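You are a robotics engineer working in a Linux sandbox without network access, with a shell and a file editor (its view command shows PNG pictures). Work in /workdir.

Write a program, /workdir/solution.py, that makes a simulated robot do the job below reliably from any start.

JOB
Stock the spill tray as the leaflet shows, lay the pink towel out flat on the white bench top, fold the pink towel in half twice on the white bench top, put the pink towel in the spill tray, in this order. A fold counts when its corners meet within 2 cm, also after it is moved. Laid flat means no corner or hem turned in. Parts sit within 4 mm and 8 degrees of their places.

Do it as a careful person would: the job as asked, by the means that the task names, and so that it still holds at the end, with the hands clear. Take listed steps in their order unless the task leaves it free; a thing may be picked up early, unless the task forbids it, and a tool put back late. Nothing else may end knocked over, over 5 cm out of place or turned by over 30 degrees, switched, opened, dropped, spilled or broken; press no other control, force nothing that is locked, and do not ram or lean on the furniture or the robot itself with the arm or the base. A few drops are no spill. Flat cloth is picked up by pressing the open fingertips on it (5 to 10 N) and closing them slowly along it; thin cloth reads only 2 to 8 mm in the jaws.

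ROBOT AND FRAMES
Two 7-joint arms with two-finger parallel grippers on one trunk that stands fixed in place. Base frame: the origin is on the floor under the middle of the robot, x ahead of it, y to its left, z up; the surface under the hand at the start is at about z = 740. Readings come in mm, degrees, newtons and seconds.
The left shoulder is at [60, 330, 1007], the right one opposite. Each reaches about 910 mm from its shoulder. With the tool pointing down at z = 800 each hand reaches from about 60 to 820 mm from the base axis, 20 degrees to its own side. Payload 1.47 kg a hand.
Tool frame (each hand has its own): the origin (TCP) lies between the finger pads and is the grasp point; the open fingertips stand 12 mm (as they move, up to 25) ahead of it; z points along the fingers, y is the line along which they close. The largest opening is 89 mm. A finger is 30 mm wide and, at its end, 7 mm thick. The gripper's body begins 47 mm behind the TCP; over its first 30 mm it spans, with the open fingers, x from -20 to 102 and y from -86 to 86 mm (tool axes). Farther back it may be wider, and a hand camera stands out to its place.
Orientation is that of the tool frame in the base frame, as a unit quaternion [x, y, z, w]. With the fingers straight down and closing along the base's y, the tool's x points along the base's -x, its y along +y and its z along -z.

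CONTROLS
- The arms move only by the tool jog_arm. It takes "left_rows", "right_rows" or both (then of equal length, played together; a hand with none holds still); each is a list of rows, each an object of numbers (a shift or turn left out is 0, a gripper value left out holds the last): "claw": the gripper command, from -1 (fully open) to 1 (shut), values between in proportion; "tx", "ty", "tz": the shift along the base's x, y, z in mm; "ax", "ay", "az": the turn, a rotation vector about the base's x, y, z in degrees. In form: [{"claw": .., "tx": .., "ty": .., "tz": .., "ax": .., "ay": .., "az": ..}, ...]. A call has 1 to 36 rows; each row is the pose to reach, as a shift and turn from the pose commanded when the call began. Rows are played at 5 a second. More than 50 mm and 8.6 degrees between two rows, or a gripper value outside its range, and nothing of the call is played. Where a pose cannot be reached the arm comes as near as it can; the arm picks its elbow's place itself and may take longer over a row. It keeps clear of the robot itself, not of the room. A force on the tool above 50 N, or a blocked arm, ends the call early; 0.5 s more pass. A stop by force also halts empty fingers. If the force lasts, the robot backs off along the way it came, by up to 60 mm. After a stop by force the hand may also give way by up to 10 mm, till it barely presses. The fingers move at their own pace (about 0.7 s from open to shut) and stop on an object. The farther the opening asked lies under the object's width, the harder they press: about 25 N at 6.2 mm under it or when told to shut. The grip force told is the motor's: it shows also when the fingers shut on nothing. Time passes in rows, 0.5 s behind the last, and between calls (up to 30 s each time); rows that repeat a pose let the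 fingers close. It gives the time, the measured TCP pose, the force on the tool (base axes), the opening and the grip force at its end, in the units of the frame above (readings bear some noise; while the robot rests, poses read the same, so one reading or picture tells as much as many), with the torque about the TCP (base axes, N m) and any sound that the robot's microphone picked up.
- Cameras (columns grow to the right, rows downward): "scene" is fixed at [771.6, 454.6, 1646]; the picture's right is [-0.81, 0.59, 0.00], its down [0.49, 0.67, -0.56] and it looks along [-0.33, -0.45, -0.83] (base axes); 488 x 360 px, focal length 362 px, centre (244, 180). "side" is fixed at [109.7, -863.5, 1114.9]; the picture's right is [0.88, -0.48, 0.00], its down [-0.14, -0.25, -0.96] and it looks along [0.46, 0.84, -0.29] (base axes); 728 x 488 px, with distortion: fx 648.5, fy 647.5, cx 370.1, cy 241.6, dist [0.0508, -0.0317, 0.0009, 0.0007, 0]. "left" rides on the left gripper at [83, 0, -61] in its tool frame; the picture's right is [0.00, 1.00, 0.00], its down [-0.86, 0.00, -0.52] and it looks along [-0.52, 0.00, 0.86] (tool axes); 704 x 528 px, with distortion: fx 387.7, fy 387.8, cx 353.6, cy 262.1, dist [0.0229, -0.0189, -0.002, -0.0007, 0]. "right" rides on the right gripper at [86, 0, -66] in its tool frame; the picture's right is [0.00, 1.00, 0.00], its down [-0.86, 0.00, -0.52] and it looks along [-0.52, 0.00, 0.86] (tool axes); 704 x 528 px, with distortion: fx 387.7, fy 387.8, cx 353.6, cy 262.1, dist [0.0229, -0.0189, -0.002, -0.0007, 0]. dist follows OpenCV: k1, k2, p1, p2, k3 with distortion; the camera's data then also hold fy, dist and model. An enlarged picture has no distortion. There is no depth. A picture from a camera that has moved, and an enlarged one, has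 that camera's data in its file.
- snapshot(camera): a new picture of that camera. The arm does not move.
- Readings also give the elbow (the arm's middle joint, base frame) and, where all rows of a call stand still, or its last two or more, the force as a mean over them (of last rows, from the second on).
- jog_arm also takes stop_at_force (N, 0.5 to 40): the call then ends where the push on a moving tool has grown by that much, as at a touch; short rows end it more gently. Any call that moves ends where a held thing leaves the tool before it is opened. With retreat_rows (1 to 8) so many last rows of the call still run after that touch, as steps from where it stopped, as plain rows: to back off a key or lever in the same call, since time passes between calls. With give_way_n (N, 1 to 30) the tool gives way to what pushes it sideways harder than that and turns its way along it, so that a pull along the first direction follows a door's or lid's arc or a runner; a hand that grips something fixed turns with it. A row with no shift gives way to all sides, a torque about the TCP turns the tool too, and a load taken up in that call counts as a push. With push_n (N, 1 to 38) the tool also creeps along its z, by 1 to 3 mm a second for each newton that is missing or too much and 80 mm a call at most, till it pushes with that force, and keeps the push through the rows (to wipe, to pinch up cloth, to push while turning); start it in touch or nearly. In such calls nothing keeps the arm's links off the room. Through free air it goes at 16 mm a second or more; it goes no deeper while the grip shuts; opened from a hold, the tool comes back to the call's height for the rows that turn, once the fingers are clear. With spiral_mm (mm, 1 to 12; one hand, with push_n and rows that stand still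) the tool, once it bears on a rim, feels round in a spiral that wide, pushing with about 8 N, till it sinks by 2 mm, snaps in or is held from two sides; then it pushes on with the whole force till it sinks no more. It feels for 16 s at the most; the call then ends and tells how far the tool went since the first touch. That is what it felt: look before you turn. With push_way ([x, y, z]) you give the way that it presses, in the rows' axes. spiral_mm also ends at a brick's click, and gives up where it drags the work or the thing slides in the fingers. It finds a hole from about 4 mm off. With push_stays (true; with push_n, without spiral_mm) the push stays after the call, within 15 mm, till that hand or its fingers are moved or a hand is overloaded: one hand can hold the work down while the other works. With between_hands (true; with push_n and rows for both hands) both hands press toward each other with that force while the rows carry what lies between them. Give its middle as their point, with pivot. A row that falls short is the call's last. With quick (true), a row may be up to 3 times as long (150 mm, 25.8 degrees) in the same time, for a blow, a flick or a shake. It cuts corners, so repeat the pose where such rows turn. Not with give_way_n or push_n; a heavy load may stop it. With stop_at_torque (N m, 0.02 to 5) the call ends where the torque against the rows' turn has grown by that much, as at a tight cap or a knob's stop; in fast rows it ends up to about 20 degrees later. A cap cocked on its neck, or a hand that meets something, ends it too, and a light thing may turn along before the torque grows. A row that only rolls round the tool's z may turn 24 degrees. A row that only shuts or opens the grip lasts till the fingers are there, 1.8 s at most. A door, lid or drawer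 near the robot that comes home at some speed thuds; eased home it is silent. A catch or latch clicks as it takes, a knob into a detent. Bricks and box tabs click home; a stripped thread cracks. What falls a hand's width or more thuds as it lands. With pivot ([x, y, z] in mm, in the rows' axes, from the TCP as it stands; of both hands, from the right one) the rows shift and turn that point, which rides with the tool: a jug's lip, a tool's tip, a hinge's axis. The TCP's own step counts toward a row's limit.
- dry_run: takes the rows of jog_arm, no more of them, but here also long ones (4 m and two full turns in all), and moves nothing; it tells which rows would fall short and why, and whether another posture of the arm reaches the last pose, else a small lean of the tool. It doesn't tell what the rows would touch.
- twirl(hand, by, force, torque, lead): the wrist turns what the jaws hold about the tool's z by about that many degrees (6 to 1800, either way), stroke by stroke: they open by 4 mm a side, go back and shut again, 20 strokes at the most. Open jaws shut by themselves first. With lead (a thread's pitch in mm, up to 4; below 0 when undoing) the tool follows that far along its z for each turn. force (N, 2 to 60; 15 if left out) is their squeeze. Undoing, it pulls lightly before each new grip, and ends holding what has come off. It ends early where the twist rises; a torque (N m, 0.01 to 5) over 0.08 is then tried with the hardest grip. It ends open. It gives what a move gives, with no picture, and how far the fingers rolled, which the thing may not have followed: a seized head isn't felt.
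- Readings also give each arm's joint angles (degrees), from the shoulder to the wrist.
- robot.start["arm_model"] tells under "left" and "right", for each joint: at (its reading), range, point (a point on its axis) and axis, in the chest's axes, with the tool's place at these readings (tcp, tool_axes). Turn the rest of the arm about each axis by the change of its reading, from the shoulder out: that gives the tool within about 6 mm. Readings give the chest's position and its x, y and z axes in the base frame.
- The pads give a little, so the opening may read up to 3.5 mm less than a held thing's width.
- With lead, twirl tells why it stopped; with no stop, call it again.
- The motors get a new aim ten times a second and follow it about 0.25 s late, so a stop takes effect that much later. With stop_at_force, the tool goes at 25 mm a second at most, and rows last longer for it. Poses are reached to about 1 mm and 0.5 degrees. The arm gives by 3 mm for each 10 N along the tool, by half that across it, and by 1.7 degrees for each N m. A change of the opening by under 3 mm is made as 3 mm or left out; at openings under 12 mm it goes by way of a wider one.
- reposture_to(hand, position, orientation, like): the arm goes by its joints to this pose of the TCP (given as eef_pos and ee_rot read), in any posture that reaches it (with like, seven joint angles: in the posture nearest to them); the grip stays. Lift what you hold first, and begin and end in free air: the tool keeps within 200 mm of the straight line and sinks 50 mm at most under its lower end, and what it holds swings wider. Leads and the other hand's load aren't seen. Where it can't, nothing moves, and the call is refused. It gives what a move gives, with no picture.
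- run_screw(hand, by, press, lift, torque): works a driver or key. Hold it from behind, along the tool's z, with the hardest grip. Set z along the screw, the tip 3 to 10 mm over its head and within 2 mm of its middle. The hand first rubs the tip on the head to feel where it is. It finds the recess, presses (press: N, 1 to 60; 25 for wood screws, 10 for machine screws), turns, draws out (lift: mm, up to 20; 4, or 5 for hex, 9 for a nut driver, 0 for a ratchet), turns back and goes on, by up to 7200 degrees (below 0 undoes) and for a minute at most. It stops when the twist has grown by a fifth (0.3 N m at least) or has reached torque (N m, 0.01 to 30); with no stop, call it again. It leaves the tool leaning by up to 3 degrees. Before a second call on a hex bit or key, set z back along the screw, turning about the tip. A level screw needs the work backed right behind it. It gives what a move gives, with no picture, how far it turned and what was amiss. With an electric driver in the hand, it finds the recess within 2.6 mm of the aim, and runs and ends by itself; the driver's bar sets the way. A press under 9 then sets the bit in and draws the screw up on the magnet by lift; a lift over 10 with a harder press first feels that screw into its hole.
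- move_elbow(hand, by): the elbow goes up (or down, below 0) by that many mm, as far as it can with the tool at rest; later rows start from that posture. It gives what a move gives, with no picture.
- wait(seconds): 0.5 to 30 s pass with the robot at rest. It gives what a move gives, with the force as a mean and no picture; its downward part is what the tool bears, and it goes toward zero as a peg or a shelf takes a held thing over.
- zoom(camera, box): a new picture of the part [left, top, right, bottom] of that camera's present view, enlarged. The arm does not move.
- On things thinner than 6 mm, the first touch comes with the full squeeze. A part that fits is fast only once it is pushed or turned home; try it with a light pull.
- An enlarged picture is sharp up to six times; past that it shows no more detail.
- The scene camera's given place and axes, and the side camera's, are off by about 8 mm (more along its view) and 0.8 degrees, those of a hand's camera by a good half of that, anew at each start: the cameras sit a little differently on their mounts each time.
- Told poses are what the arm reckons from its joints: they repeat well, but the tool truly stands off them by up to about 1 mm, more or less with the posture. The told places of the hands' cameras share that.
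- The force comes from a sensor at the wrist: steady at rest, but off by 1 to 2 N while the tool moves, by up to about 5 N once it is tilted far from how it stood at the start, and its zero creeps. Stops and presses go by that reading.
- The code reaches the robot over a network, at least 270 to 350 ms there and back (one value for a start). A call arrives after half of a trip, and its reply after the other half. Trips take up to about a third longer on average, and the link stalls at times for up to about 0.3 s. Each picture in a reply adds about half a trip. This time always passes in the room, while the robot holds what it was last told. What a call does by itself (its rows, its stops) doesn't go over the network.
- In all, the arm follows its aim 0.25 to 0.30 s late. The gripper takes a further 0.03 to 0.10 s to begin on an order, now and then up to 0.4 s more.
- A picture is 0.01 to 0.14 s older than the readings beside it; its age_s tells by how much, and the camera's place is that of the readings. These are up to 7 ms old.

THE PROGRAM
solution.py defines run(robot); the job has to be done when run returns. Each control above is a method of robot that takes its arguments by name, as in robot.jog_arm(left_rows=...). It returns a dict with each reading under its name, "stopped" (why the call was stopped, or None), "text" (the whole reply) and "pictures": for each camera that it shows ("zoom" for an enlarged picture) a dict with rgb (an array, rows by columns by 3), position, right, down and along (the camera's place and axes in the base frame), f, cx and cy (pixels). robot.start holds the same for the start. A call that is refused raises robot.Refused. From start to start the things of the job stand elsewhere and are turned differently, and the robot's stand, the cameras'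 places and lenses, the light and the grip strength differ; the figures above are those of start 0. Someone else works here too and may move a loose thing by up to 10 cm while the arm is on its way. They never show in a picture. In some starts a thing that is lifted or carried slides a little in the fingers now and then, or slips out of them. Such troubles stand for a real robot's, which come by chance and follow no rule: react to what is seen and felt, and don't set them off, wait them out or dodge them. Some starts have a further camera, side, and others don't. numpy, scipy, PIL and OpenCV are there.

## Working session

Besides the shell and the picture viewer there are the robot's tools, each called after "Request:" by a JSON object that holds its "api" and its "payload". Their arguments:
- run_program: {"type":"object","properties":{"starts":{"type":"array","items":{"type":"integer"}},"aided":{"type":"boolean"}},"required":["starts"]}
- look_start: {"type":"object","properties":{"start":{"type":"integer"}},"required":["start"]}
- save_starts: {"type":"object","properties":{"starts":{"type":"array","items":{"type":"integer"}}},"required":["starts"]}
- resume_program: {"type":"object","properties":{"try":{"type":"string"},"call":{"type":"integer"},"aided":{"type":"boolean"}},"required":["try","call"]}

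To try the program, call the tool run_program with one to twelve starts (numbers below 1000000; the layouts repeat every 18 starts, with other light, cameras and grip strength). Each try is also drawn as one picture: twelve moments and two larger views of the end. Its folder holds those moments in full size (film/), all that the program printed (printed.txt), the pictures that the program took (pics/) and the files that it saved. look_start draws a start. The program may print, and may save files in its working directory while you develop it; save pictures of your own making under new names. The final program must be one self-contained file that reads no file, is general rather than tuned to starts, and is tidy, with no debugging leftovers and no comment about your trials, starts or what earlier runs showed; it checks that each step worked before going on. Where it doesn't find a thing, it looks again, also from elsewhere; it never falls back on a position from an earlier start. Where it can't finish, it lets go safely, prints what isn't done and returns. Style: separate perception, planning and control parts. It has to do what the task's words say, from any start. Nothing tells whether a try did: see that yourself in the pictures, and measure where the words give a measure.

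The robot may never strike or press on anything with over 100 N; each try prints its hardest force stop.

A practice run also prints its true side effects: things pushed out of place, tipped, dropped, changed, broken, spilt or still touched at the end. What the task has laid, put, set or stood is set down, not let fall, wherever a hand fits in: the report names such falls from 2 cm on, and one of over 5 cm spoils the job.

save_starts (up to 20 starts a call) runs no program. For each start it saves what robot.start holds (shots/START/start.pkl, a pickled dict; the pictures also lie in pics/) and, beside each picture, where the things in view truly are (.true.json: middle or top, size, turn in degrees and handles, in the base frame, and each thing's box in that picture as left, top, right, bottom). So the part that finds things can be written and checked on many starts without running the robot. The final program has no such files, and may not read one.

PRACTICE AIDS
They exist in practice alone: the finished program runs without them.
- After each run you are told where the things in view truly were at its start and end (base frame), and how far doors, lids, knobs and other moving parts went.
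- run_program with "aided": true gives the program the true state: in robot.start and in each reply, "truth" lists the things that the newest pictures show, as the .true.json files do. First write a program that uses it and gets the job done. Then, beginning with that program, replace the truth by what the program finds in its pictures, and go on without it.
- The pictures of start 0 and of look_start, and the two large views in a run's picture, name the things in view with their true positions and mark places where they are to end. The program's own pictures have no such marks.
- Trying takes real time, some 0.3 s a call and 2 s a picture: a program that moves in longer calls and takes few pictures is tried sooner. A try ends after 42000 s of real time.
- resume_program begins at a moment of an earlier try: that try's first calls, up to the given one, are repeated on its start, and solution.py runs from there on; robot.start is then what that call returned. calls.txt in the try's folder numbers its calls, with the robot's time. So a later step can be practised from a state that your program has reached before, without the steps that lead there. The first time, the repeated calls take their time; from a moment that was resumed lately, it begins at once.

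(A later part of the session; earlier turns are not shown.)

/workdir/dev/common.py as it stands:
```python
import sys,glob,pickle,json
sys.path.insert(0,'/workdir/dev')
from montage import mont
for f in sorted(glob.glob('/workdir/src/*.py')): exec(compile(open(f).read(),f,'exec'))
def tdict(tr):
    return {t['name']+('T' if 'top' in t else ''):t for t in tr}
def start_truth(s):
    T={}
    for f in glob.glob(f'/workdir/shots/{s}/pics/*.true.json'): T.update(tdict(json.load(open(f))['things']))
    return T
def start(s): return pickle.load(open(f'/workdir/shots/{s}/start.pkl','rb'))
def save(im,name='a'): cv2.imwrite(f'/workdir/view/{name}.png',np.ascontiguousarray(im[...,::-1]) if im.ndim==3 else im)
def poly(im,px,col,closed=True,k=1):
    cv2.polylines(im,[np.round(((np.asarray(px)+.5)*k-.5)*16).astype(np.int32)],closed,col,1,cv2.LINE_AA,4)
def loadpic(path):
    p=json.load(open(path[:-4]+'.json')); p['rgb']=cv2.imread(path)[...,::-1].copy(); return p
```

```bash
cd /workdir && cat src/q_stock.py src/z_run.py; cat dev/x_loop.py
```

```text
# ======================================================================================
# The job: stocking the tray
# ======================================================================================

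PECKS = 2.3 * np.array([(0, 0), (1, 0), (-1, 0), (0, 1), (0, -1), (1, 1), (-1, -1), (1, -1), (-1, 1), (2, 0), (-2, 0)])


class Stocker:
    def __init__(self, worker):
        self.worker, self.rig, self.world = worker, worker.rig, worker.world

    def stock_kit(self):
        for item in KIT:
            self.stock(item)

    def check_kit(self):
        """See that each item still stands in its pocket, and put back any that does not."""
        self.world.tray = self.worker.find_tray()
        view = self.rig.look("right")
        for item in KIT:
            pocket = self.world.pocket(item)
            if not is_seated(view, item, pocket):
                self.world.stocked.remove(item)
                top = pocket.to_base(item.height * UP)
                self.worker.look_from_above("right", viewing("right", top, 260, middle_yaw("right", top)))
                self.measure("right", item)
        self.stock_kit()

    def stock(self, item):
        """Seat an item in its pocket; if it cannot be taken for that as it is, first set it where it can."""
        for _ in range(14):
            if item in self.world.stocked:
                return
            if item not in self.world.loose:
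                self.search(item)
            direct = grasps(self.world, "right", item, self.world.loose[item], for_pocket=True)
            if not direct:
                if not self.shift(item):
                    self.make_room(item)
                continue
            grasp = self.take(item, direct[0], True)
            if grasp is not None:
                self.seat(item, grasp)
        raise Trouble(f"the {item.name} is not in its pocket")

    def shift(self, item):
        """Have either hand set the item down in a better place. False if neither can get at it."""
        options = [grasp for hand in HANDS for grasp in grasps(self.world, hand, item, self.world.loose[item])]
        grasp = self.take(item, min(options, key=lambda option: option.cost), False) if options else None
        if grasp is not None:
            self.relay(item, grasp)
        return bool(options)

    def make_room(self, item):
        """Set aside a neighbour of an item that no hand can get at; failing that, draw a lying one into the open.
        It is then looked for again."""
        loose = self.world.loose
        distances = {other: norm(frame.pos - loose[item].pos) for other, frame in loose.items() if other != item}
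        if not any(self.shift(other) for other in sorted(distances, key=distances.get) if distances[other] < 130):
            frame = loose.pop(item)
            plan = None if frame.is_upright else dragging(self.world, item, frame)
            if plan:
                self.drag(*plan)

    def drag(self, hand, pose, shift):
        self.worker.go(hand, pose.shifted(60 * UP), 0.0)
        if self.rig.move(hand, pose.shifted(-14 * UP), stop_at_force=3, speed=25):
            self.rig.move(hand, self.rig.pose(hand).shifted(shift), speed=25)
        self.rig.move(hand, self.rig.pose(hand).shifted(90 * UP), speed=80)

    def search(self, item):
        for hand in sorted(HANDS, key=lambda h: self.rig.is_at(h, parking(h))):
            self.worker.note_things(self.worker.sweep(hand) + [self.rig.look("scene")], [item], fallen=True)
            if item in self.world.loose:
                return
        raise Trouble(f"the {item.name} was not found")

    def measure(self, hand, item):
        """Look at an item from where the hand is and note it as stocked, loose or lost.
        Returns a loose one's pose, if that could be measured exactly."""
        view = self.rig.look(hand)
        before = self.world.loose.pop(item, None)
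        self.follow_others(view)
        if is_seated(view, item, self.world.pocket(item)):
            self.world.stocked.append(item)
            return None
        for score, frame in spot_item(view, item, self.world.levels_at, fallen=True)[:3]:
            exact, share = fit_top(view, item, frame) if frame.is_upright else (frame, score - 0.05)
            if score > 0.55 and share > 0.5:
                self.world.loose[item] = as_before(view, item, exact, before)
                return self.world.loose[item]
            if score > 0.8:
                self.world.loose[item] = frame
                break
        return None

    def follow_others(self, view):
        """Note where loose items that the picture shows clearly have been moved to."""
        for item, before in self.world.loose.items():
            for score, frame in spot_item(view, item, self.world.levels_at, fallen=True)[:1]:
                if score > 0.8 and 12 < norm(item_middle(item, frame) - item_middle(item, before)) < 130:
                    self.world.loose[item] = frame

    def take(self, item, grasp, for_pocket):
        """Look, close in and grip. Returns the grasp as made, or None if the item was not as expected."""
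        hand, expected = grasp.hand, self.world.loose[item]
        arrived = self.worker.go(hand, grasp.backed_off(LOOK_BACK), FULL_OPENING) != FELL_SHORT
        frame = self.measure(hand, item) if arrived else None
        if frame is None:
            self.world.failed_grasps.append(grasp)
        if frame is None or norm(frame.pos - expected.pos) > 20:
            return None
        options = [option for option in grasps(self.world, hand, item, frame, for_pocket)
                   if turn_between(option.pose, grasp.pose) < 25]
        if not options:
            return None
        grasp = min(options, key=lambda option: turn_between(option.pose, grasp.pose))
        self.rig.move(hand, grasp.backed_off(LOOK_BACK), grasp.backed_off(item.height - item.grip_height + 36.0))
        again = self.measure(hand, item)
        if again is not None and norm(item_middle(item, again) - item_middle(item, frame)) < 7:
            if not self.rig.move(hand, grasp.pose, opening=grasp.opening, stop_at_force=7):
                self.rig.settle(hand, grasp.pose)
                self.rig.grip({hand: grasp.width + 6})
                self.rig.grip({hand: grasp.width - 7})
                if self.holds(grasp):
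                    return grasp
            self.rig.grip({hand: grasp.opening})
        self.rig.move(hand, grasp.backed_off(LOOK_BACK))
        return None

    def holds(self, grasp):
        return abs(self.rig.opening(grasp.hand) - grasp.width + 0.5) < 3.5

    def carry(self, item, grasp, goal):
        """Take the held item to a pose. If it is lost on the way, rise and look for it."""
        self.worker.go(grasp.hand, goal, load=grasp.held.to_base(item_solid(item)), but=[item])
        return self.still_holds(item, grasp)

    def still_holds(self, item, grasp):
        if self.holds(grasp):
            return True
        pose = self.rig.pose(grasp.hand)
        self.rig.move(grasp.hand, drawn_in(grasp.hand, pose.shifted(60 * UP)), opening=grasp.opening)
        self.worker.look_from_above(grasp.hand, viewing(grasp.hand, at_height(pose.pos, BENCH_Z), 400, pose.yaw))
        self.measure(grasp.hand, item)
        return False

    def as_held(self, item, grasp):
        """The grasp as it now is, seen by the hand's camera."""
        return replace(grasp, pose=self.rig.pose(grasp.hand),
                       held=spot_in_hand(self.rig.look(grasp.hand), item, grasp.held))

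    def relay(self, item, grasp):
        """Set the held item down where the right hand can take it better."""
        hand = grasp.hand
        goal = relay_pose(self.world, item, grasp)
        if not self.carry(item, grasp, goal.shifted(50 * UP)):
            return
        self.rig.move(hand, goal.shifted(-12 * UP), stop_at_force=3, speed=25)
        if self.still_holds(item, grasp):
            self.rig.grip({hand: grasp.opening})
            grasp = replace(grasp, pose=self.rig.pose(hand))
            frame = grasp.pose.carrying(grasp.held)
            self.world.loose[item] = resting(item, item_middle(item, frame)[:2], frame.axes)
            self.rig.move(hand, grasp.backed_off(LOOK_BACK))

    def check_tray(self, item, grasp):
        """Refine the tray's place from a picture past the held item. False if the tray is no longer there."""
        view = self.rig.look("right")
        hiding = self.world.stocked_solids() + [view.hand_pose.carrying(grasp.held).to_base(item_solid(item))]
        tray = refine_tray(view, self.world.tray, hiding)
        self.world.tray = tray or self.world.tray
        return tray is not None

    def bring_to_pocket(self, item, grasp):
        """Bring the held item over its pocket, along the rack's free part. Returns the grasp as it then is, or None."""
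        over = pocket_pose(self.world, item).shifted((TRAY_TOP - TRAY_FLOOR + 50) * UP)
        if not self.carry(item, grasp, over.shifted(35 * heading(self.world.tray.yaw))):
            return None
        if not self.check_tray(item, grasp):
            self.relay(item, replace(grasp, pose=self.rig.pose("right")))
            self.world.tray = self.worker.find_tray()
            return None
        self.rig.move("right", pocket_pose(self.world, item).at_z(over.pos[2]), speed=60)
        return self.as_held(item, grasp) if self.still_holds(item, grasp) else None

    def seat(self, item, grasp):
        """Put the held item in its pocket and look at it there; if it will not go in, set it down again."""
        now = self.bring_to_pocket(item, grasp)
        if now is None:
            return
        swung = now.held.axes[:, 2] @ grasp.held.axes[:, 2] < 0.999
        if swung or not self.insert(item, grasp):
            if self.still_holds(item, now):
                self.relay(item, replace(now, pose=self.rig.pose("right")))
            return
        self.rig.grip({"right": grasp.width + 16})
        self.rig.move("right", self.rig.pose("right").at_z(TRAY_FLOOR + item.grip_height + LOOK_BACK + 15))
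        self.rig.grip({"right": FULL_OPENING})
        self.measure("right", item)

    def insert(self, item, grasp):
        """Lower the item till it bears; while that is on the pocket's rim, lift it and try beside. False if in vain."""
        seated = pocket_pose(self.world, item)
        over = z = self.rig.pose("right").pos[2]
        for offset in PECKS:
            goal = seated.shifted(turn2(self.world.tray.yaw) @ offset)
            self.rig.move("right", self.rig.pose("right").at_z(z), goal.at_z(z), goal.at_z(z), speed=40)
            self.rig.move("right", goal.shifted(-6 * UP), stop_at_force=4, speed=25)
            pose = self.rig.pose("right")
            if not self.holds(grasp):
                return True
            if pose.pos[2] < goal.pos[2] + 12 or pose.carrying(self.as_held(item, grasp).held).pos[2] < TRAY_FLOOR + 14:
                return True
            z = pose.pos[2] + 6
        self.rig.move("right", self.rig.pose("right").at_z(over))
        return False


# ======================================================================================
# The job as a whole
# ======================================================================================

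def clear_hands(worker):
    """Set down whatever the hands still hold, let go of it, and take them out of the way."""
    rig = worker.rig
    for hand in HANDS:
        if rig.is_gripping(hand):
            rig.move(hand, rig.pose(hand).at_z(LAY_Z), stop_at_force=3, speed=25)
        rig.grip({hand: min(rig.opening(hand) + 30, FULL_OPENING)})
    for hand in HANDS:
        worker.park(hand)


def run(robot):
    worker = Worker(robot)
    stocker, folder = Stocker(worker), Folder(worker)
    try:
        worker.survey()
        stocker.stock_kit()
        folder.finish()
        stocker.check_kit()
        print("Done: the tray is stocked, and the folded towel lies in it.")
    except (Trouble, robot.Refused) as trouble:
        undone = [f"put the {item.name} in its pocket" for item in KIT if item not in worker.world.stocked]
        print(f"Stopped: {trouble}. Not done: {'; '.join(undone + folder.steps_left())}.")
    clear_hands(worker)
def record(spy,w,f,cloth,kind):
    for xy in f.loose_corners(cloth) if f.folds==2 else cloth.side_facing(-f.fold_faces)[:2]:
        way=-f.fold_faces; out=unit(way+across(way)*np.sign((xy-cloth.middle)@across(way))); p=at_height(xy-10*out,742+6*f.folds+4*kind.startswith('tray'))
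        hand,poses=inspection(Room(w.world),p,out); w.park(OTHER[hand]); w.swing_over(hand,poses[0]); n=0; PAR['s']=PAR.get('s',0)+1
        for pose in poses if f.folds==2 else poses[::2]:
            r=w.rig.move(hand,pose,opening=89); v=w.rig.look_closely(hand,p,50)
            if r: print('  peer move',r,hand,pose.pos.round(),round(pose.yaw),pose.lean.round())
            if v is not None: n+=1; spy.data.pop(-2); spy.data[-1].update(kind=kind,stack=PAR['s'],xy=xy,out=out,way=way,order=list(ORDER),outline=cloth.outline,cycle=PAR['n'],hand=hand)
        print('  [%d] recorded'%spy.n,kind,hand,n,len(poses)); w.rise(hand)
def rubs(spy,w,f,rng,n,random):
    rig=w.rig; way=-f.fold_faces; A=np.array([way,across(way)]).T; first=True
    for _ in range(n):
        c=corners(spy)[ORDER]; push=float(rng.choice([1.5,3,6,10])); inset=float(rng.choice([16,30,45]))
        v=c[0,:2]-c[1:,:2].mean(0) if push<3 else c[:3,:2].mean(0)-c[3,:2]
        v=14*(heading(bearing(way)+90*rng.integers(4)) if random else unit(v)); xy=c[3,:2]-inset*unit(way+across(way))
        if np.abs(c[:,:2]-c[0,:2]).max()>45 or outside_by(w.world.well,np.array([xy,xy+v])).max()>-22: print('  no rub'); return
        yaw=min((wound('right',xy,bearing(way)+t) for t in(-45,135)),key=lambda y:abs(y-middle_yaw('right',xy)))
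        p=Pose(at_height(xy,744+32+25),yaw)
        if not Room(w.world).fits({'right':[p.at_z(778),p.at_z(778).shifted(v)]},0.,gap=3): print('  no room to rub'); return
        if first: w.swing_over('right',p); first=False
        rig.move('right',p.shifted(40*UP),p,opening=0,speed=150); z0=rig.force('right')[2]; pn=max(push+z0,1)
        rig.press(['right'],[0]*14,pn); h=rig.pose('right').pos[2]-769
        rig.call('jog_arm',push_n=pn,right_rows=[dict(tx=float(v[0]*s),ty=float(v[1]*s)) for s in np.linspace(0,1,9)[1:]]); F=rig.force('right')
        rig.move('right',rig.pose('right').shifted(60*UP),speed=60); rig.look('right'); d=corners(spy)[ORDER]
        print('  RUB',dict(push=push,inset=inset,z0=round(float(z0),1),h=round(h),F=round(float(F[2]),1),v=(v@A).round().tolist(),before=((c[:,:2]-c[0,:2])@A).round().tolist(),moved=((d-c)[:,:2]@A).round().tolist(),z=[(x[:,2]-747).tolist() for x in(c,d)]))
PAR={'n':0}
def cycle(spy,w,f,vary,seconds):
    H=f.hands; G=f.finish.__func__.__globals__; rng=np.random.default_rng(int(abs(w.world.tray.xy[0])*1000))
    while time.time()-spy.t0<seconds:
        cloth=H.observe(f.folds or 0)
        if f.folds: f.notes=[(c,SURE) for c in f.loose_corners(cloth)]
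        was=f.folds
        if was==1 and cloth.is_doubled and H.misses==0: record(spy,w,f,cloth,'strip'); cloth=H.observe(1)
        if f.folds is None or not cloth.has_folds(f.folds): f.folds=0 if cloth.has_folds(0) else None
        if was and not f.folds: print('  REJECTED',was)
        if f.folds==2:
            w.world.tray=w.find_tray(); intray=outside_by(w.world.well,cloth.middle)[0]<0
            if H.misses==0: record(spy,w,f,cloth,'tray' if intray else 'bench')
            if intray:
                rubs(spy,w,f,rng,3,False); cloth=H.observe(2); record(spy,w,f,cloth,'tray2'); rubs(spy,w,f,rng,3,True); cloth=H.observe(2); f.folds=None
        if f.folds==0 and H.misses==0: PAR['n']+=1; print('PAR',PAR['n'],vary(G,rng))
        room=Room(w.world)
        try:
            step={0:f.fold_once,1:f.fold_again,2:f.put_in_tray}.get(f.folds)
            if step is None or not step(room,cloth):
                if step: print('  NO PLAN',f.folds)
                f.folds=None; f.spread(room,cloth)
        except (Mishap,spy.Refused) as e: print('  MISHAP',e,traceback.extract_tb(e.__traceback__)[-1].name); f.recover(room)
        except (KeyError,IndexError,ValueError): traceback.print_exc(file=__import__('sys').stdout); f.recover(room)
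def run(robot):
    import sys; sys.stdout=open('log.txt','w',buffering=1)
    spy=Spy(robot); w=Worker(spy); spy.rig=w.rig
    try:
        do_stock(spy,w); print('TOWEL from',spy.n); spy.data=[]; f=Folder(w); trace_towel(spy,w,f); cycle(spy,w,f,vary,SECONDS)
    except Exception: traceback.print_exc(file=sys.stdout)
    spy.dump()
```

```bash
cd /workdir && cat src/f_corners.py src/m_control.py src/p_bench.py
```

```text
# ======================================================================================
# Perception: the corners of the folded towel
#
# The hem of each layer shows as two thin edges, one over the other. A corner is a spot where, in close views
# from all sides at once, such edges come in along two legs and end.
# ======================================================================================

CELL = 0.5
SECTORS = 36
HEM = np.array([-2.4, 2.4])
LEG_STEPS = np.array([1.0, 2.5, 4.0, 6.0, 8.0, 10.0])
CORNER_WEIGHTS = {"votes": 8.2, "near_edges": 40.5, "far_edges": 2.7, "weaker_leg": 18.7, "upright_edge": 18.0,
                  "in_sight": -22.4, "first_on_floor": 2.3, "footprint": 5.0, "apart": -0.04, "same": -17.0}
LEAST_CORNER_SCORE = 11.7


def leg_filter(degrees, length=10.0):
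    """A filter for an edge that leaves a spot in this direction and does not go on behind it."""
    span = np.arange(-length - CELL, length + 2 * CELL, CELL)
    along, aside = np.moveaxis(np.stack(np.meshgrid(span, span), -1) @ turn2(degrees), -1, 0)
    line = np.exp(-0.5 * (aside / 0.45) ** 2)
    ahead, behind = line * ((along > 0.3) & (along < length)), line * ((along < -1.5) & (along > -6))
    return (ahead / ahead.sum() - 0.6 * behind / behind.sum()).astype(np.float32)


def thin_edges(rgb, pixel_size):
    """How surely each pixel lies on a thin edge, and twice the angle of the slope there, as a vector."""
    image = cv2.transform(np.log(rgb.astype(np.float32) + 12), 1.5 * np.eye(3) - 0.5 / 3)
    image = cv2.GaussianBlur(image, (0, 0), 0.25 / pixel_size)
    dx, dy = (cv2.Sobel(image, -1, *order, scale=1 / (8 * pixel_size)) for order in ((1, 0), (0, 1)))
    doubled = cv2.GaussianBlur(np.dstack([(dx * dx - dy * dy).mean(2), (2 * dx * dy).mean(2)]), (0, 0), 0.3 / pixel_size)
    disc = cv2.getStructuringElement(cv2.MORPH_ELLIPSE, (int(2.5 / pixel_size) | 1,) * 2)
    slope = cv2.morphologyEx(np.sqrt(np.linalg.norm(doubled, axis=2)), cv2.MORPH_TOPHAT, disc)
    return slope ** 2 / (slope ** 2 + 0.02 ** 2), doubled


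def hem_mask(view):
    """The towel with its hems, which the light in the tray turns orange."""
    hue, saturation, _ = cv2.split(colours(view)[1])
    mask = (np.abs(wrap(hue + 5)) < 38) & (saturation > 0.16)
    return cv2.morphologyEx(mask.astype(np.uint8), cv2.MORPH_CLOSE, np.ones((5, 5)))


class EdgeMap:
    """The towel's thin edges in a close view of a point, by their direction, in cells of one size.
    What the hidden pixels show does not count."""

    def __init__(self, view, point, hidden):
        self.view, self.point = view, point
        size = np.round(np.array(view.rgb.shape[1::-1]) * view.pixel_size(point) / CELL).astype(int)
        self.scale = size / view.rgb.shape[1::-1]
        edges = thin_edges(cv2.resize(view.rgb, 2 * size, interpolation=cv2.INTER_AREA), CELL / 2)
        strength, doubled, cloth, hidden = (cv2.resize(image, size, interpolation=cv2.INTER_AREA)
                                            for image in (*edges, hem_mask(view), hidden.astype(np.uint8)))
        self.hidden = np.pad(hidden[1:-1, 1:-1] > 0, 1, constant_values=True)
        self.may_be_cloth = self.hidden | (cv2.dilate(cloth, np.ones((9, 9))) > 0)
        self.bare = ~self.hidden & (cloth == 0)
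        strength *= self.may_be_cloth & ~self.hidden
        angle = np.arctan2(doubled[..., 1], doubled[..., 0])
        self.edges = np.array([cv2.dilate(strength * np.exp(-7 * (1 + np.cos(angle - way))), np.ones((3, 3)))
                               for way in np.arange(SECTORS, dtype=np.float32) * 4 * np.pi / SECTORS])

    def cells(self, points):
        return np.round((self.view.project(points) + 0.5) * self.scale - 0.5).astype(np.int32)

    def index(self, points):
        cells = self.cells(points)
        return np.ravel_multi_index((cells[..., 1], cells[..., 0]), self.hidden.shape, mode="clip")

    def sector(self, ways):
        seen = self.view.project(self.point + ways) - self.view.project(self.point)
        return np.round(np.arctan2(seen[..., 1], seen[..., 0]) / (2 * np.pi) * SECTORS).astype(int) % SECTORS

    def along(self, points, ways):
        """How surely edges run these ways at these points."""
        return self.edges.reshape(SECTORS, -1)[self.sector(ways), self.index(points)]

    def legs_at(self, points, ways):
        """How surely a hem leaves each of these points in each of these ways."""
        legs = np.dstack([cv2.filter2D(edges, -1, leg_filter(360 * k / SECTORS)) for k, edges in enumerate(self.edges)])
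        hems = sum(legs.reshape(-1, SECTORS)[self.index(points + z * UP)] for z in HEM) / len(HEM)
        return hems.take(self.sector(ways), 1)

    def marks_of(self, hems):
        """Below which height each cell is hidden by the layers with these hems, and which cells the hems take up."""
        heights, taken = np.where(self.hidden, np.inf, 0.0), np.zeros(self.hidden.shape, np.uint8)
        for hem, z in itertools.product(hems, HEM):
            corner = hem[len(hem) // 2]
            layer = self.cells(np.vstack([hem, hem[0] + hem[-1] - corner]) + z * UP)
            heights = np.maximum(heights, cv2.fillPoly(np.zeros_like(heights), [layer], corner[2]))
            cv2.polylines(taken, [layer[:-1]], False, 1, 5)
        return heights, taken > 0


class Footprint:
    """What the towel covers of the level on which it lies: all that no view shows bare."""

    def __init__(self, maps, spot, outwards, reach=60.0):
        self.origin, self.outwards = spot[:2] - reach * outwards.sum(0), outwards
        span = np.arange(0.0, 1.6 * reach, CELL)
        points = at_height(self.origin + np.stack(np.meshgrid(span, span), -1) @ outwards, spot[2] + 0.6)
        self.bare = np.minimum(sum(edge_map.bare.flat[edge_map.index(points)] for edge_map in maps) / 2, 1)
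        turns = [axes @ turn2(yaw) for axes in (np.eye(2), np.eye(2)[::-1]) for yaw in range(-24, 25, 8)]
        self.ends = cv2.dilate(np.max([self.hem_ends(axes) for axes in turns], 0), np.ones((5, 5)))

    def bare_share(self, axes, aheads, asides):
        """For each cell, how bare the level is at these offsets from it."""
        offsets = np.round(np.array(list(itertools.product(aheads, asides))) @ axes / CELL).astype(int)
        return np.mean([np.roll(self.bare, -offset, (1, 0)) for offset in offsets], 0)

    def hem_ends(self, axes):
        """For each cell, how surely a hem that runs along the first axis and faces along the second ends there."""
        behind, near, inside = -np.arange(2.0, 15.0, 2.0), np.array([1.0, 2.5, 4.0]), [0.0, -0.7, -1.4]
        hem = self.bare_share(axes, behind, [1.0]) - self.bare_share(axes, behind, [-0.7])
        end = self.bare_share(axes, near, inside) - self.bare_share(axes, -near, inside)
        return np.maximum(hem, 0) * np.maximum(end, 0)

    def corner_at(self, points):
        cells = np.round((points[:, :2] - self.origin) @ self.outwards.T / CELL).astype(int)
        return self.ends[cells[:, 1], cells[:, 0]]


class CornerFinder:
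    """Finds corners of the towel that lie on a level about a spot and jut out these two ways."""

    def __init__(self, maps, spot, outwards):
        self.maps, self.floor = maps, spot[2] + TOWEL_LAYER / 2
        self.ways = np.array([[at_height(level * (turn2(yaw) @ -outward), up) for yaw in range(-20, 21, 10)
                               for level, up in map(heading, range(-60, 61, 15))] for outward in outwards])
        steps = np.mgrid[-48:24, -48:24, 3:44].reshape(3, -1).T
        points = spot + steps[steps.sum(1) % 2 == 0] @ np.vstack([at_height(outwards, 0.0), UP])
        for edge_map in maps:
            points = points[edge_map.may_be_cloth.flat[edge_map.index(points)]]
        self.footprint = Footprint(maps, spot, outwards)
        self.points, self.legs, self.votes = self.candidates(np.vstack([points, spot]))
        normals = np.cross(self.legs[:, 0], self.legs[:, 1])
        normals /= np.linalg.norm(normals, axis=1, keepdims=True)
        uprights = self.points[:, None] + normals[:, None] * np.array([[-1.0], [0.0], [1.0]])
        self.upright_edge = np.mean([edge_map.along(uprights, normals[:, None]) for edge_map in maps], (0, 2))
        # By view, candidate, leg, lower or upper edge, and step along the leg.
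        legs = self.legs[:, :, None, None]
        hems = (self.points[:, None] + normals[:, None] * HEM[:, None])[:, None, :, None] + legs * LEG_STEPS[:, None]
        self.hem_cells = [edge_map.index(hems) for edge_map in maps]
        self.hem_edges = np.array([edge_map.along(hems, legs) for edge_map in maps])

    def on_footprint(self, points):
        """How surely each point is a corner of the footprint."""
        return (points[:, 2] == self.floor) * self.footprint.corner_at(points)

    def candidates(self, points, count=1500):
        """The points that two hems most surely leave, with the ways of those and the votes for them."""
        votes = sum(edge_map.legs_at(points, self.ways) for edge_map in self.maps) / len(self.maps)
        votes -= 0.03 * np.abs(self.ways[..., 2])
        votes[points[:, 2, None, None] + LEG_STEPS[-1] * self.ways[..., 2] < self.floor - 1] = -1
        total = np.sort(votes.max(2), 1) @ [0.7, 0.3]
        order = np.argsort(-total - 0.5 * self.on_footprint(points))
        on_floor = points[order, 2] == self.floor
        best = np.append(order[~on_floor][:count], order[on_floor][:count // 3])
        return points[best], self.ways[[0, 1], votes[best].argmax(2)], total[best]

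    def hem_through(self, index):
        """The hem on both sides of a candidate, followed step by step."""
        sides = []
        for way, ways in zip(self.legs[index], self.ways):
            side = [self.points[index] + 8 * way]
            for _ in range(6):
                ahead = side[-1] + ways[:, None, None] * np.arange(2, 13, 2)[:, None] + HEM[:, None, None] * UP
                edges = np.mean([edge_map.along(ahead, ways[:, None, None]) for edge_map in self.maps], (0, 2, 3))
                way = ways[np.argmax(edges + 0.25 * ways @ way)]
                side.append(side[-1] + 8 * way)
            sides.append(side)
        return np.array(sides[0][::-1] + [self.points[index]] + sides[1])

    def evidence(self, found):
        """What speaks for and against each candidate's being a further corner beside those found."""
        hems = [self.hem_through(index) for index in found]
        heights, taken = (np.array([marks.flat[cells] for marks, cells in zip(kind, self.hem_cells)])
                          for kind in zip(*(edge_map.marks_of(hems) for edge_map in self.maps)))
        in_sight = (heights < self.points[:, 2, None, None, None] + 1.5) & ~taken
        edges = (self.hem_edges * in_sight).mean((0, 3))
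        offsets = self.points[:, None] - self.points[found]
        return {"votes": self.votes, "near_edges": edges[..., :3].mean((1, 2)), "far_edges": edges[..., 3:].mean((1, 2)),
                "weaker_leg": edges.mean(2).min(1), "upright_edge": self.upright_edge,
                "in_sight": in_sight[..., :3].mean((0, 2, 3, 4)),
                "first_on_floor": (self.points[:, 2] == self.floor) * (self.points[found, 2] > self.floor + 1).all(),
                "footprint": self.on_footprint(self.points),
                "apart": np.linalg.norm(offsets[..., :2], axis=2).min(1) if found else 0 * self.votes,
                "same": np.exp(-(offsets ** 2).sum(2) / 4.5 ** 2).max(1, initial=0)}

    def find(self, count):
        """So many corners, and the score of each."""
        found, scores = [], []
        for _ in range(count):
            score = sum(CORNER_WEIGHTS[name] * value for name, value in self.evidence(found).items())
            found.append(int(score.argmax()))
            scores.append(score.max())
        return self.points[found], np.array(scores)


def hidden_in_well(view, tray, standing):
    """The pixels that cannot show the inside of the tray's well, for its rim and what stands in its rack."""
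    opening = tray.to_base(at_height(rectangle(WELL_SIZE, WELL_CENTRE), TRAY_TOP))
    return ~covered_by(view, [opening]) | covered_by(
        view, [at_height(solid, np.maximum(solid[:, 2], TRAY_TOP)) for solid in standing])


# ======================================================================================
# Control
# ======================================================================================

FULL_OPENING = 89.0
ROWS_PER_SECOND = 5.0
ROWS_PER_CALL = 36
TURN_PER_ROW = 8.0
TURN_PER_CALL = 140.0
FELL_SHORT = "the arm fell short"


def claw_for(opening):
    return float(np.clip(1 - 2 * opening / FULL_OPENING, -1, 1))


class Rig:
    """The robot's arms, grippers and cameras, in terms of poses and views."""

    def __init__(self, robot):
        self.robot = robot
        self.reading = robot.start
        self.mounts = {hand: np.zeros(6) for hand in HANDS}
        self.whites = {}

    def call(self, control, **arguments):
        reply = getattr(self.robot, control)(**arguments)
        if "left_eef_pos" in reply:
            self.reading = reply
        return reply

    def pose(self, hand):
        pos = np.array(self.reading[f"{hand}_eef_pos"], float)
        axes = Rotation.from_quat(self.reading[f"{hand}_ee_rot"]).as_matrix()
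        forearm = bearing(pos - self.reading[f"{hand}_elbow"])
        wound = forearm + SIDE[hand] * (self.reading[f"{hand}_joint angles"][6] + 180.0)
        return Pose.from_axes(pos, axes, wound)

    def opening(self, hand):
        return self.reading[f"{hand}_opening"]

    def is_gripping(self, hand):
        return self.reading[f"{hand}_gripper_force"] > 5 and self.opening(hand) > 1

    def force(self, hand):
        return np.array(self.reading.get(f"{hand}_mean force", self.reading[f"{hand}_ft_force"]), float)

    def look(self, camera):
        picture = self.call("snapshot", camera=camera)["pictures"][camera]
        white = self.whites.setdefault(camera, white_of(picture["rgb"]))
        if camera in HANDS:
            return View(picture, white, self.mounts[camera], self.pose(camera), self.opening(camera))
        return View(picture, white)

    def look_closely(self, hand, point, half):
        """An enlarged picture of what lies within so far of a point, or None if that is out of view."""
        view = self.look(hand)
        pixel, reach = view.project(point), half / view.pixel_size(point)
        if not view.shows(pixel, reach / 2):
            return None
        box = np.clip(np.append(pixel - reach, pixel + reach), 0, view.rgb.shape[1::-1] * 2)
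        picture = self.call("zoom", camera=hand, box=[int(edge) for edge in box])["pictures"]["zoom"]
        return View(picture, view.white, view.mount, view.hand_pose, view.opening)

    @staticmethod
    def row(start, pose, opening=None):
        turn = np.degrees(Rotation.from_matrix(pose.axes @ start.axes.T).as_rotvec())
        row = dict(zip(("tx", "ty", "tz", "ax", "ay", "az"), map(float, np.append(pose.pos - start.pos, turn))))
        if opening is not None:
            row["claw"] = claw_for(opening)
        return row

    def follow(self, paths, speed=220.0, openings=None, **options):
        """Take one or both hands through their waypoints, in step. Returns why it stopped early, or None."""
        openings = openings or {}
        last = {hand: self.pose(hand) for hand in paths}
        steps = []
        for waypoints in zip(*paths.values()):
            goal = dict(zip(paths, waypoints))
            count = max(rows_between(last[hand], goal[hand], speed) for hand in paths)
            steps += [{h: last[h].toward(goal[h], (k + 1) / count) for h in paths} for k in range(count)]
            last = goal
        while steps:
            start = {hand: self.pose(hand) for hand in paths}
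            count = 1
            while count < min(len(steps), ROWS_PER_CALL) and all(
                    turn_between(start[h], steps[count][h]) < TURN_PER_CALL for h in paths):
                count += 1
            rows = {f"{h}_rows": [self.row(start[h], step[h], openings.get(h)) for step in steps[:count]]
                    for h in paths}
            stopped = self.call("jog_arm", **rows, **options)["stopped"]
            if stopped:
                return stopped
            if not all(self.is_at(hand, steps[count - 1][hand], 12.0) for hand in paths):
                return FELL_SHORT
            steps = steps[count:]
        return None

    def move(self, hand, *waypoints, opening=None, **options):
        return self.follow({hand: waypoints}, openings={hand: opening}, **options)

    def play(self, paths, openings, repeat=1):
        """Go through poses that lie close together, each with its own opening and for so many rows."""
        self.call("jog_arm", **{f"{hand}_rows": [self.row(self.pose(hand), pose, opening)
                                                 for pose, opening in zip(poses, openings) for _ in range(repeat)]
                                for hand, poses in paths.items()})

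    def settle(self, hand, pose, tolerance=0.4):
        """Go the last little way to a pose."""
        for _ in range(2):
            if norm(self.pose(hand).pos - pose.pos) > tolerance:
                self.move(hand, pose, pose)

    def is_at(self, hand, pose, tolerance=6.0):
        now = self.pose(hand)
        return norm(now.pos - pose.pos) < tolerance and turn_between(now, pose) < 4

    def grip(self, openings):
        self.call("jog_arm", **{f"{hand}_rows": [{"claw": claw_for(opening)}] * 2 for hand, opening in openings.items()})

    def open_slowly(self, hands, opening):
        self.call("jog_arm", **{f"{hand}_rows": [{"claw": claw_for(step)} for step in np.linspace(
            min(self.opening(hand) + 10, opening), opening, 5)] for hand in hands})

    def press(self, hands, openings, push, drifts=None):
        """Keep these hands pushing along their fingers while they go through the openings.
        A hand's drift is its level shift for each millimetre that it has opened. True if a hand was overloaded."""
        def row(hand, opening):
            shift = max(opening - self.opening(hand), 0.0) * drifts[hand] if drifts else np.zeros(2)
            return {"claw": claw_for(opening), "tx": float(shift[0]), "ty": float(shift[1])}

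        rows = {f"{hand}_rows": [row(hand, step) for step in openings] for hand in hands}
        return "limit" in (self.call("jog_arm", push_n=push, **rows)["stopped"] or "")

    def reposture(self, hand, pose, elbow_out=False):
        """Go by the joints, into the posture with the elbow up and the forearm untwisted; or with the elbow a little
        to the side, from where the arm can stretch across the bench without the shoulder coming to its stop."""
        outward = bearing(pose.pos - SHOULDER[hand])
        like = np.array([-SIDE[hand] * outward, -15, 0, 110, 0, 85, SIDE[hand] * (pose.yaw - outward) - 180])
        if elbow_out:
            like += [-75, 35, 80, 0, -20, 0, 15]
        try:
            self.call("reposture_to", hand=hand, position=[float(v) for v in pose.pos], like=[float(v) for v in like],
                      orientation=[float(v) for v in Rotation.from_matrix(pose.axes).as_quat()])
        except self.robot.Refused:
            self.move(hand, pose)


def rows_between(first, second, speed):
    turns = Rotation.from_matrix([first.toward(second, share).axes for share in np.linspace(0, 1, 13)])
    fastest = 12 * np.degrees((turns[1:] * turns[:-1].inv()).magnitude().max())
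    return int(np.ceil(max(norm(second.pos - first.pos) * ROWS_PER_SECOND / speed, fastest / TURN_PER_ROW, 1.0)))


# ======================================================================================
# The job: getting about and looking round
# ======================================================================================

def parking(hand):
    return Pose(np.array([340.0, 480.0 * SIDE[hand], HIGH_Z]), 200.0 * SIDE[hand])


class Worker:
    """Joins the rig and what is known of the bench."""

    def __init__(self, robot):
        self.rig = Rig(robot)
        self.world = World()

    def go(self, hand, goal, opening=None, load=None, but=()):
        """Take a hand to a pose, clear of all that is known. Returns why it stopped early, or None."""
        self.park(OTHER[hand])
        if load is None and self.rig.pose(hand).pos[2] > HIGH_Z - 10:
            self.swing_over(hand, goal)
        for last_try in (False, True):
            waypoints = route(hand, self.rig.pose(hand), goal, self.world, max(opening or 0.0, self.rig.opening(hand)),
                              load, but)
            stopped = self.rig.move(hand, *waypoints, opening=opening, speed=220.0 if load is None else 110.0)
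            if stopped != FELL_SHORT or last_try:
                return stopped
            self.swing_over(hand, goal)

    def swing_over(self, hand, goal, elbow_out=False):
        """Come to high above a pose, in the arm's easiest posture."""
        self.rise(hand)
        self.rig.reposture(hand, drawn_in(hand, goal.at_z(max(HIGH_Z, goal.pos[2]))), elbow_out)

    def rise(self, hand):
        pose = self.rig.pose(hand)
        if pose.pos[2] < HIGH_Z - 10:
            self.rig.move(hand, drawn_in(hand, pose.at_z(min(pose.pos[2] + 100, HIGH_Z))),
                          drawn_in(hand, pose.at_z(HIGH_Z)))

    def park(self, hand):
        if not self.rig.is_at(hand, parking(hand)):
            self.rise(hand)
            self.rig.reposture(hand, parking(hand))

    def look_from_above(self, hand, pose):
        self.park(OTHER[hand])
        self.rise(hand)
        if self.rig.is_at(hand, parking(hand)) or self.rig.move(hand, pose, opening=FULL_OPENING):
            self.rig.reposture(hand, pose)
        if self.rig.opening(hand) < FULL_OPENING - 5:
            self.rig.grip({hand: FULL_OPENING})
        return self.rig.look(hand)

    def close_views(self, hand, poses, point):
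        """Enlarged pictures of a point from these poses."""
        views = []
        self.park(OTHER[hand])
        if poses:
            self.swing_over(hand, poses[0])
        for pose in poses:
            self.rig.move(hand, pose, opening=FULL_OPENING)
            views.append(self.rig.look_closely(hand, point, 50))
        self.rise(hand)
        return [view for view in views if view is not None]

    def find_tray(self):
        """The tray's place, seen from above; the scene camera tells where to look first."""
        hint = self.world.tray or spot_tray(self.rig.look("scene"))
        spots = ([hint.xy] if hint else []) + [np.array([480.0, y]) for y in (-300.0, -30.0, -560.0)]
        for _ in range(7):
            xy = spots.pop(0) if spots else np.array([480.0, -300.0])
            middle = at_height(xy, TRAY_TOP)
            view = self.look_from_above("right", viewing("right", middle, 430, middle_yaw("right", middle), slant=25))
            tray = spot_tray(view)
            if tray is not None and norm(tray.xy - xy) < 50:
                return measure_tray(view, tray, replace(self.world, tray=tray).stocked_solids())
            if tray is not None:
                spots.insert(0, tray.xy)
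        raise Trouble("the tray was not found")

    def calibrate_right(self):
        """See the tray from all round with the right hand, which gives its place and the camera's mount."""
        for _ in range(3):
            tray = self.find_tray()
            middle = at_height(tray.xy, TRAY_TOP)
            views = [self.look_from_above("right", viewing("right", middle, height,
                                                           middle_yaw("right", middle) + turn, aside, slant))
                     for turn, height, aside, slant in ((-125, 420, 110, 20), (-45, 350, -90, 18),
                                                        (45, 430, -120, 24), (125, 350, 90, 18))]
            places = [place for place in (spot_tray(view, tray) for view in views) if place is not None]
            if len(places) < 3:
                continue
            rough = Place(np.median([p.xy for p in places], 0),
                          tray.yaw + np.median([wrap(p.yaw - tray.yaw) for p in places]))
            tray, mount, share = fit_tray(views, rough, free_mount=True)
            if share > 0.5:
                self.world.tray, self.rig.mounts["right"] = tray, mount
                return views
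        raise Trouble("the tray could not be measured")

    def calibrate_left(self):
        """The left camera's mount, from the tray's known place."""
        middle = at_height(self.world.tray.xy, TRAY_TOP)
        views = [self.look_from_above("left", aiming("left", middle + shift, middle, twist, slant))
                 for shift, twist, slant in (([-30, 260, 330], 22, 20), ([-90, 170, 290], -22, 20))]
        rough = spot_tray(views[-1], self.world.tray)
        if rough is not None and norm(rough.xy - self.world.tray.xy) < 22:
            _, mount, share = fit_tray(views, self.world.tray, place_doubt=0.0, free_mount=True)
            if share > 0.45:
                self.rig.mounts["left"] = mount
                return views
        return None

    def survey(self):
        """Calibrate the hand cameras and find everything on the bench."""
        for hand in HANDS:
            self.park(hand)
        for _ in range(3):
            views = self.calibrate_right()
            more = self.calibrate_left()
            if more:
                break
        else:
            raise Trouble("the left camera could not be calibrated")
        views += more + self.sweep("left") + [self.rig.look("scene")]
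        self.world.leaflet = spot_leaflet(views, self.world.tray)
        self.world.front_x = spot_front_edge(views[:-1], self.world.tray)
        if self.world.leaflet is None or self.world.front_x is None:
            raise Trouble("the leaflet or the bench's edge was not found")
        self.note_things(views)

    def sweep(self, hand):
        """Pictures of a hand's half of the bench."""
        views = []
        for y in (170.0, 460.0):
            pos = np.array([540.0, SIDE[hand] * y, 1130.0])
            views.append(self.look_from_above(hand, drawn_in(hand, Pose(pos, SIDE[hand] * 270.0))))
        return views

    def note_things(self, views, items=KIT, fallen=False):
        """Take the towel and these items to be where most of the pictures agree that they are."""
        world = self.world
        cloths = [cloth for cloth in map(spot_cloth, views) if cloth is not None and cloth.is_whole]
        if cloths:
            world.towel = hull_of(cloths[0].outline)
        for item in items:
            frame = agreed_pose(views, item, world.levels_at, fallen)
            if frame is not None:
                world.loose[item] = frame
```

```bash
cd /workdir && cat dev/simrub.py dev/b116.py dev/mock.py dev/build.sh; grep -n "failed_grasps" -r src; ls; ls tries | tail -20
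```

```text
exec(open('/workdir/dev/common.py').read())
rng=np.random.default_rng(0)
H=sorted((n,t) for k in(0,1) for n,c,s,t in pickle.load(open('/tmp/hid%d.pkl'%k,'rb')) if n[:3]=='132')
A=[t[:,:2] for n,t in H if 'tray' in n]; Bn=[t[:,:2] for n,t in H if 'bench' in n]; B=[]; Bb=[]
for f in sorted(glob.glob('/tmp/un_133_*.pkl')):
    for d in pickle.load(open(f,'rb')):
        c=d['corners'][d['scores']>14]-d['spot']; c=np.c_[c[:,:2]@d['out'].T,c[:,2]]; c=c[np.argsort(c[:,2]+.2*c[:,0])]
        (B if d['tray'] else Bb).append(c[:,:2])
print('bench counts',np.bincount([len(c) for c in Bb]),'tray',np.bincount([len(c) for c in B]))
R=[eval(l.split('RUB')[1]) for l in open('/tmp/rubs.txt')]; R=[r for r in R if r['push']>=3 and r['inset']>=30]
V=np.array([r['v'] for r in R]); X=np.c_[np.maximum(V,0),np.minimum(V,0)]; Y=np.array([r['moved'] for r in R]); Y=(Y-Y[:,:1]).reshape(-1,8); W=np.linalg.lstsq(X,Y,rcond=None)[0]; res=Y-X@W
FOL=np.array([0,.24,.42,.62]); S=np.array([(0,0)]+[r*heading(a) for r in(8,13,18) for a in range(0,360,20)])
def plan(c,pen):
    g=np.array([(pdist(c+FOL[:,None]*s)**8).sum()**.125+pen*norm(s) for s in S]); s=S[g.argmin()]; return s,pdist(c+FOL[:,None]*s).max()
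def sim(c,most,hope,pen):
    if len(c)<4: return 0,0
    for k in range(most+1):
        o=c+rng.normal(0,.6,c.shape)
        if pdist(o).max()<18.6: return 1,k
        s,p=plan(o,pen)
        if k==most or p>hope or not s.any(): return 0,k
        c=c+(np.r_[np.maximum(s,0),np.minimum(s,0)]@W+res[rng.integers(len(res))]*norm(s)/14).reshape(4,2)
for name,D in(('132',A),('132+3',[c+[[-1.5,0],[0,0],[3,0],[3,0]] for c in A]),('133',B),('bench133',[c for c in Bb if len(c)==4 and pdist(c).max()>18.6])):
    for par in((0,0,0),(2,18.6,.1),(3,18.6,.1),(3,20,.1),(3,20,.03)):
        r=np.mean([sim(c,*par) for c in D for _ in range(12)],0); print(name,par,r.round(2),'calls/success %.0f'%((260+52*r[1])/max(r[0],.01)))
exec(open('/workdir/dev/st.py').read())
R='/workdir/runs/133_start116/pics/'; wh={c:white_of(loadpic(R+n)['rgb']) for c,n in(('right','009_right.png'),('left','026_left.png'))}
tray=Place(np.array([554.,-505]),-27); w=World(tray,Place(np.array([850.,-150]),-90),378)
cal=[View(loadpic(R+n+'_right.png'),wh['right']) for n in('012','014','018','021')]; tray,mount,sh=fit_tray(cal,tray,free_mount=True); print(tray,mount,sh)
cal=[View(loadpic(R+n+'_left.png'),wh['left']) for n in('026','029')]; _,lm,sh=fit_tray(cal,tray,place_doubt=0.0,free_mount=True); print(lm,sh)
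it=KIT[0]
for n in ('033','035','040','042','046','048','052','054'):
    v=View(loadpic(R+n+'_left.png'),wh['left'],lm); res=spot_item(v,it,w.levels_at,True)[:2]
    print(n,v.position,[(round(s,2),item_middle(it,f).round().tolist(),fit_top(v,it,f)[0].pos.round(1).tolist(),round(fit_top(v,it,f)[1],2)) for s,f in res])
src=open('/workdir/dev/fp.py').read(); exec(src[:src.index("if __name__")]); SS=S
exec(open('/workdir/dev/st.py').read().split('\n',1)[1])
from unittest.mock import MagicMock
import resource
for f in stacks('129_76_*bench','129_76_*_tray','129_73_0*_tray'):
    d=load(f); w=MagicMock(); w.world=world_of(SS[int(d['name'][4:6])%18]); t=d['things'].get('spill tray')
    if t: w.world.tray=Place(np.array(t['centre'][:2]),t['yaw'])
    w.close_views.return_value=d['views']
    F=Folder(w); F.folds=2; F.fold_faces=-d['way']; print(d['name'],F.corners_meet(Cloth(d['outline'],None,None)),pdist(d['true'][:,:2]).max().round())
print(resource.getrusage(0).ru_maxrss//1024,'MB')
#!/bin/bash
# usage: build.sh [extra dev files]
cd /workdir; cat src/*.py "$@" > solution.py; python3 -m py_compile solution.py && wc -l solution.py
src/h_plan.py:25:    failed_grasps: list = field(default_factory=list)
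src/h_plan.py:254:        if for_pocket and width != item.size[-1] or any(map(grasp.is_like, world.failed_grasps)):
src/q_stock.py:112:            self.world.failed_grasps.append(grasp)
__pycache__
dev
pics
runs
shots
solution.py
src
src_old
stacks
start0
viewls: cannot access 'tries': No such file or directory
```

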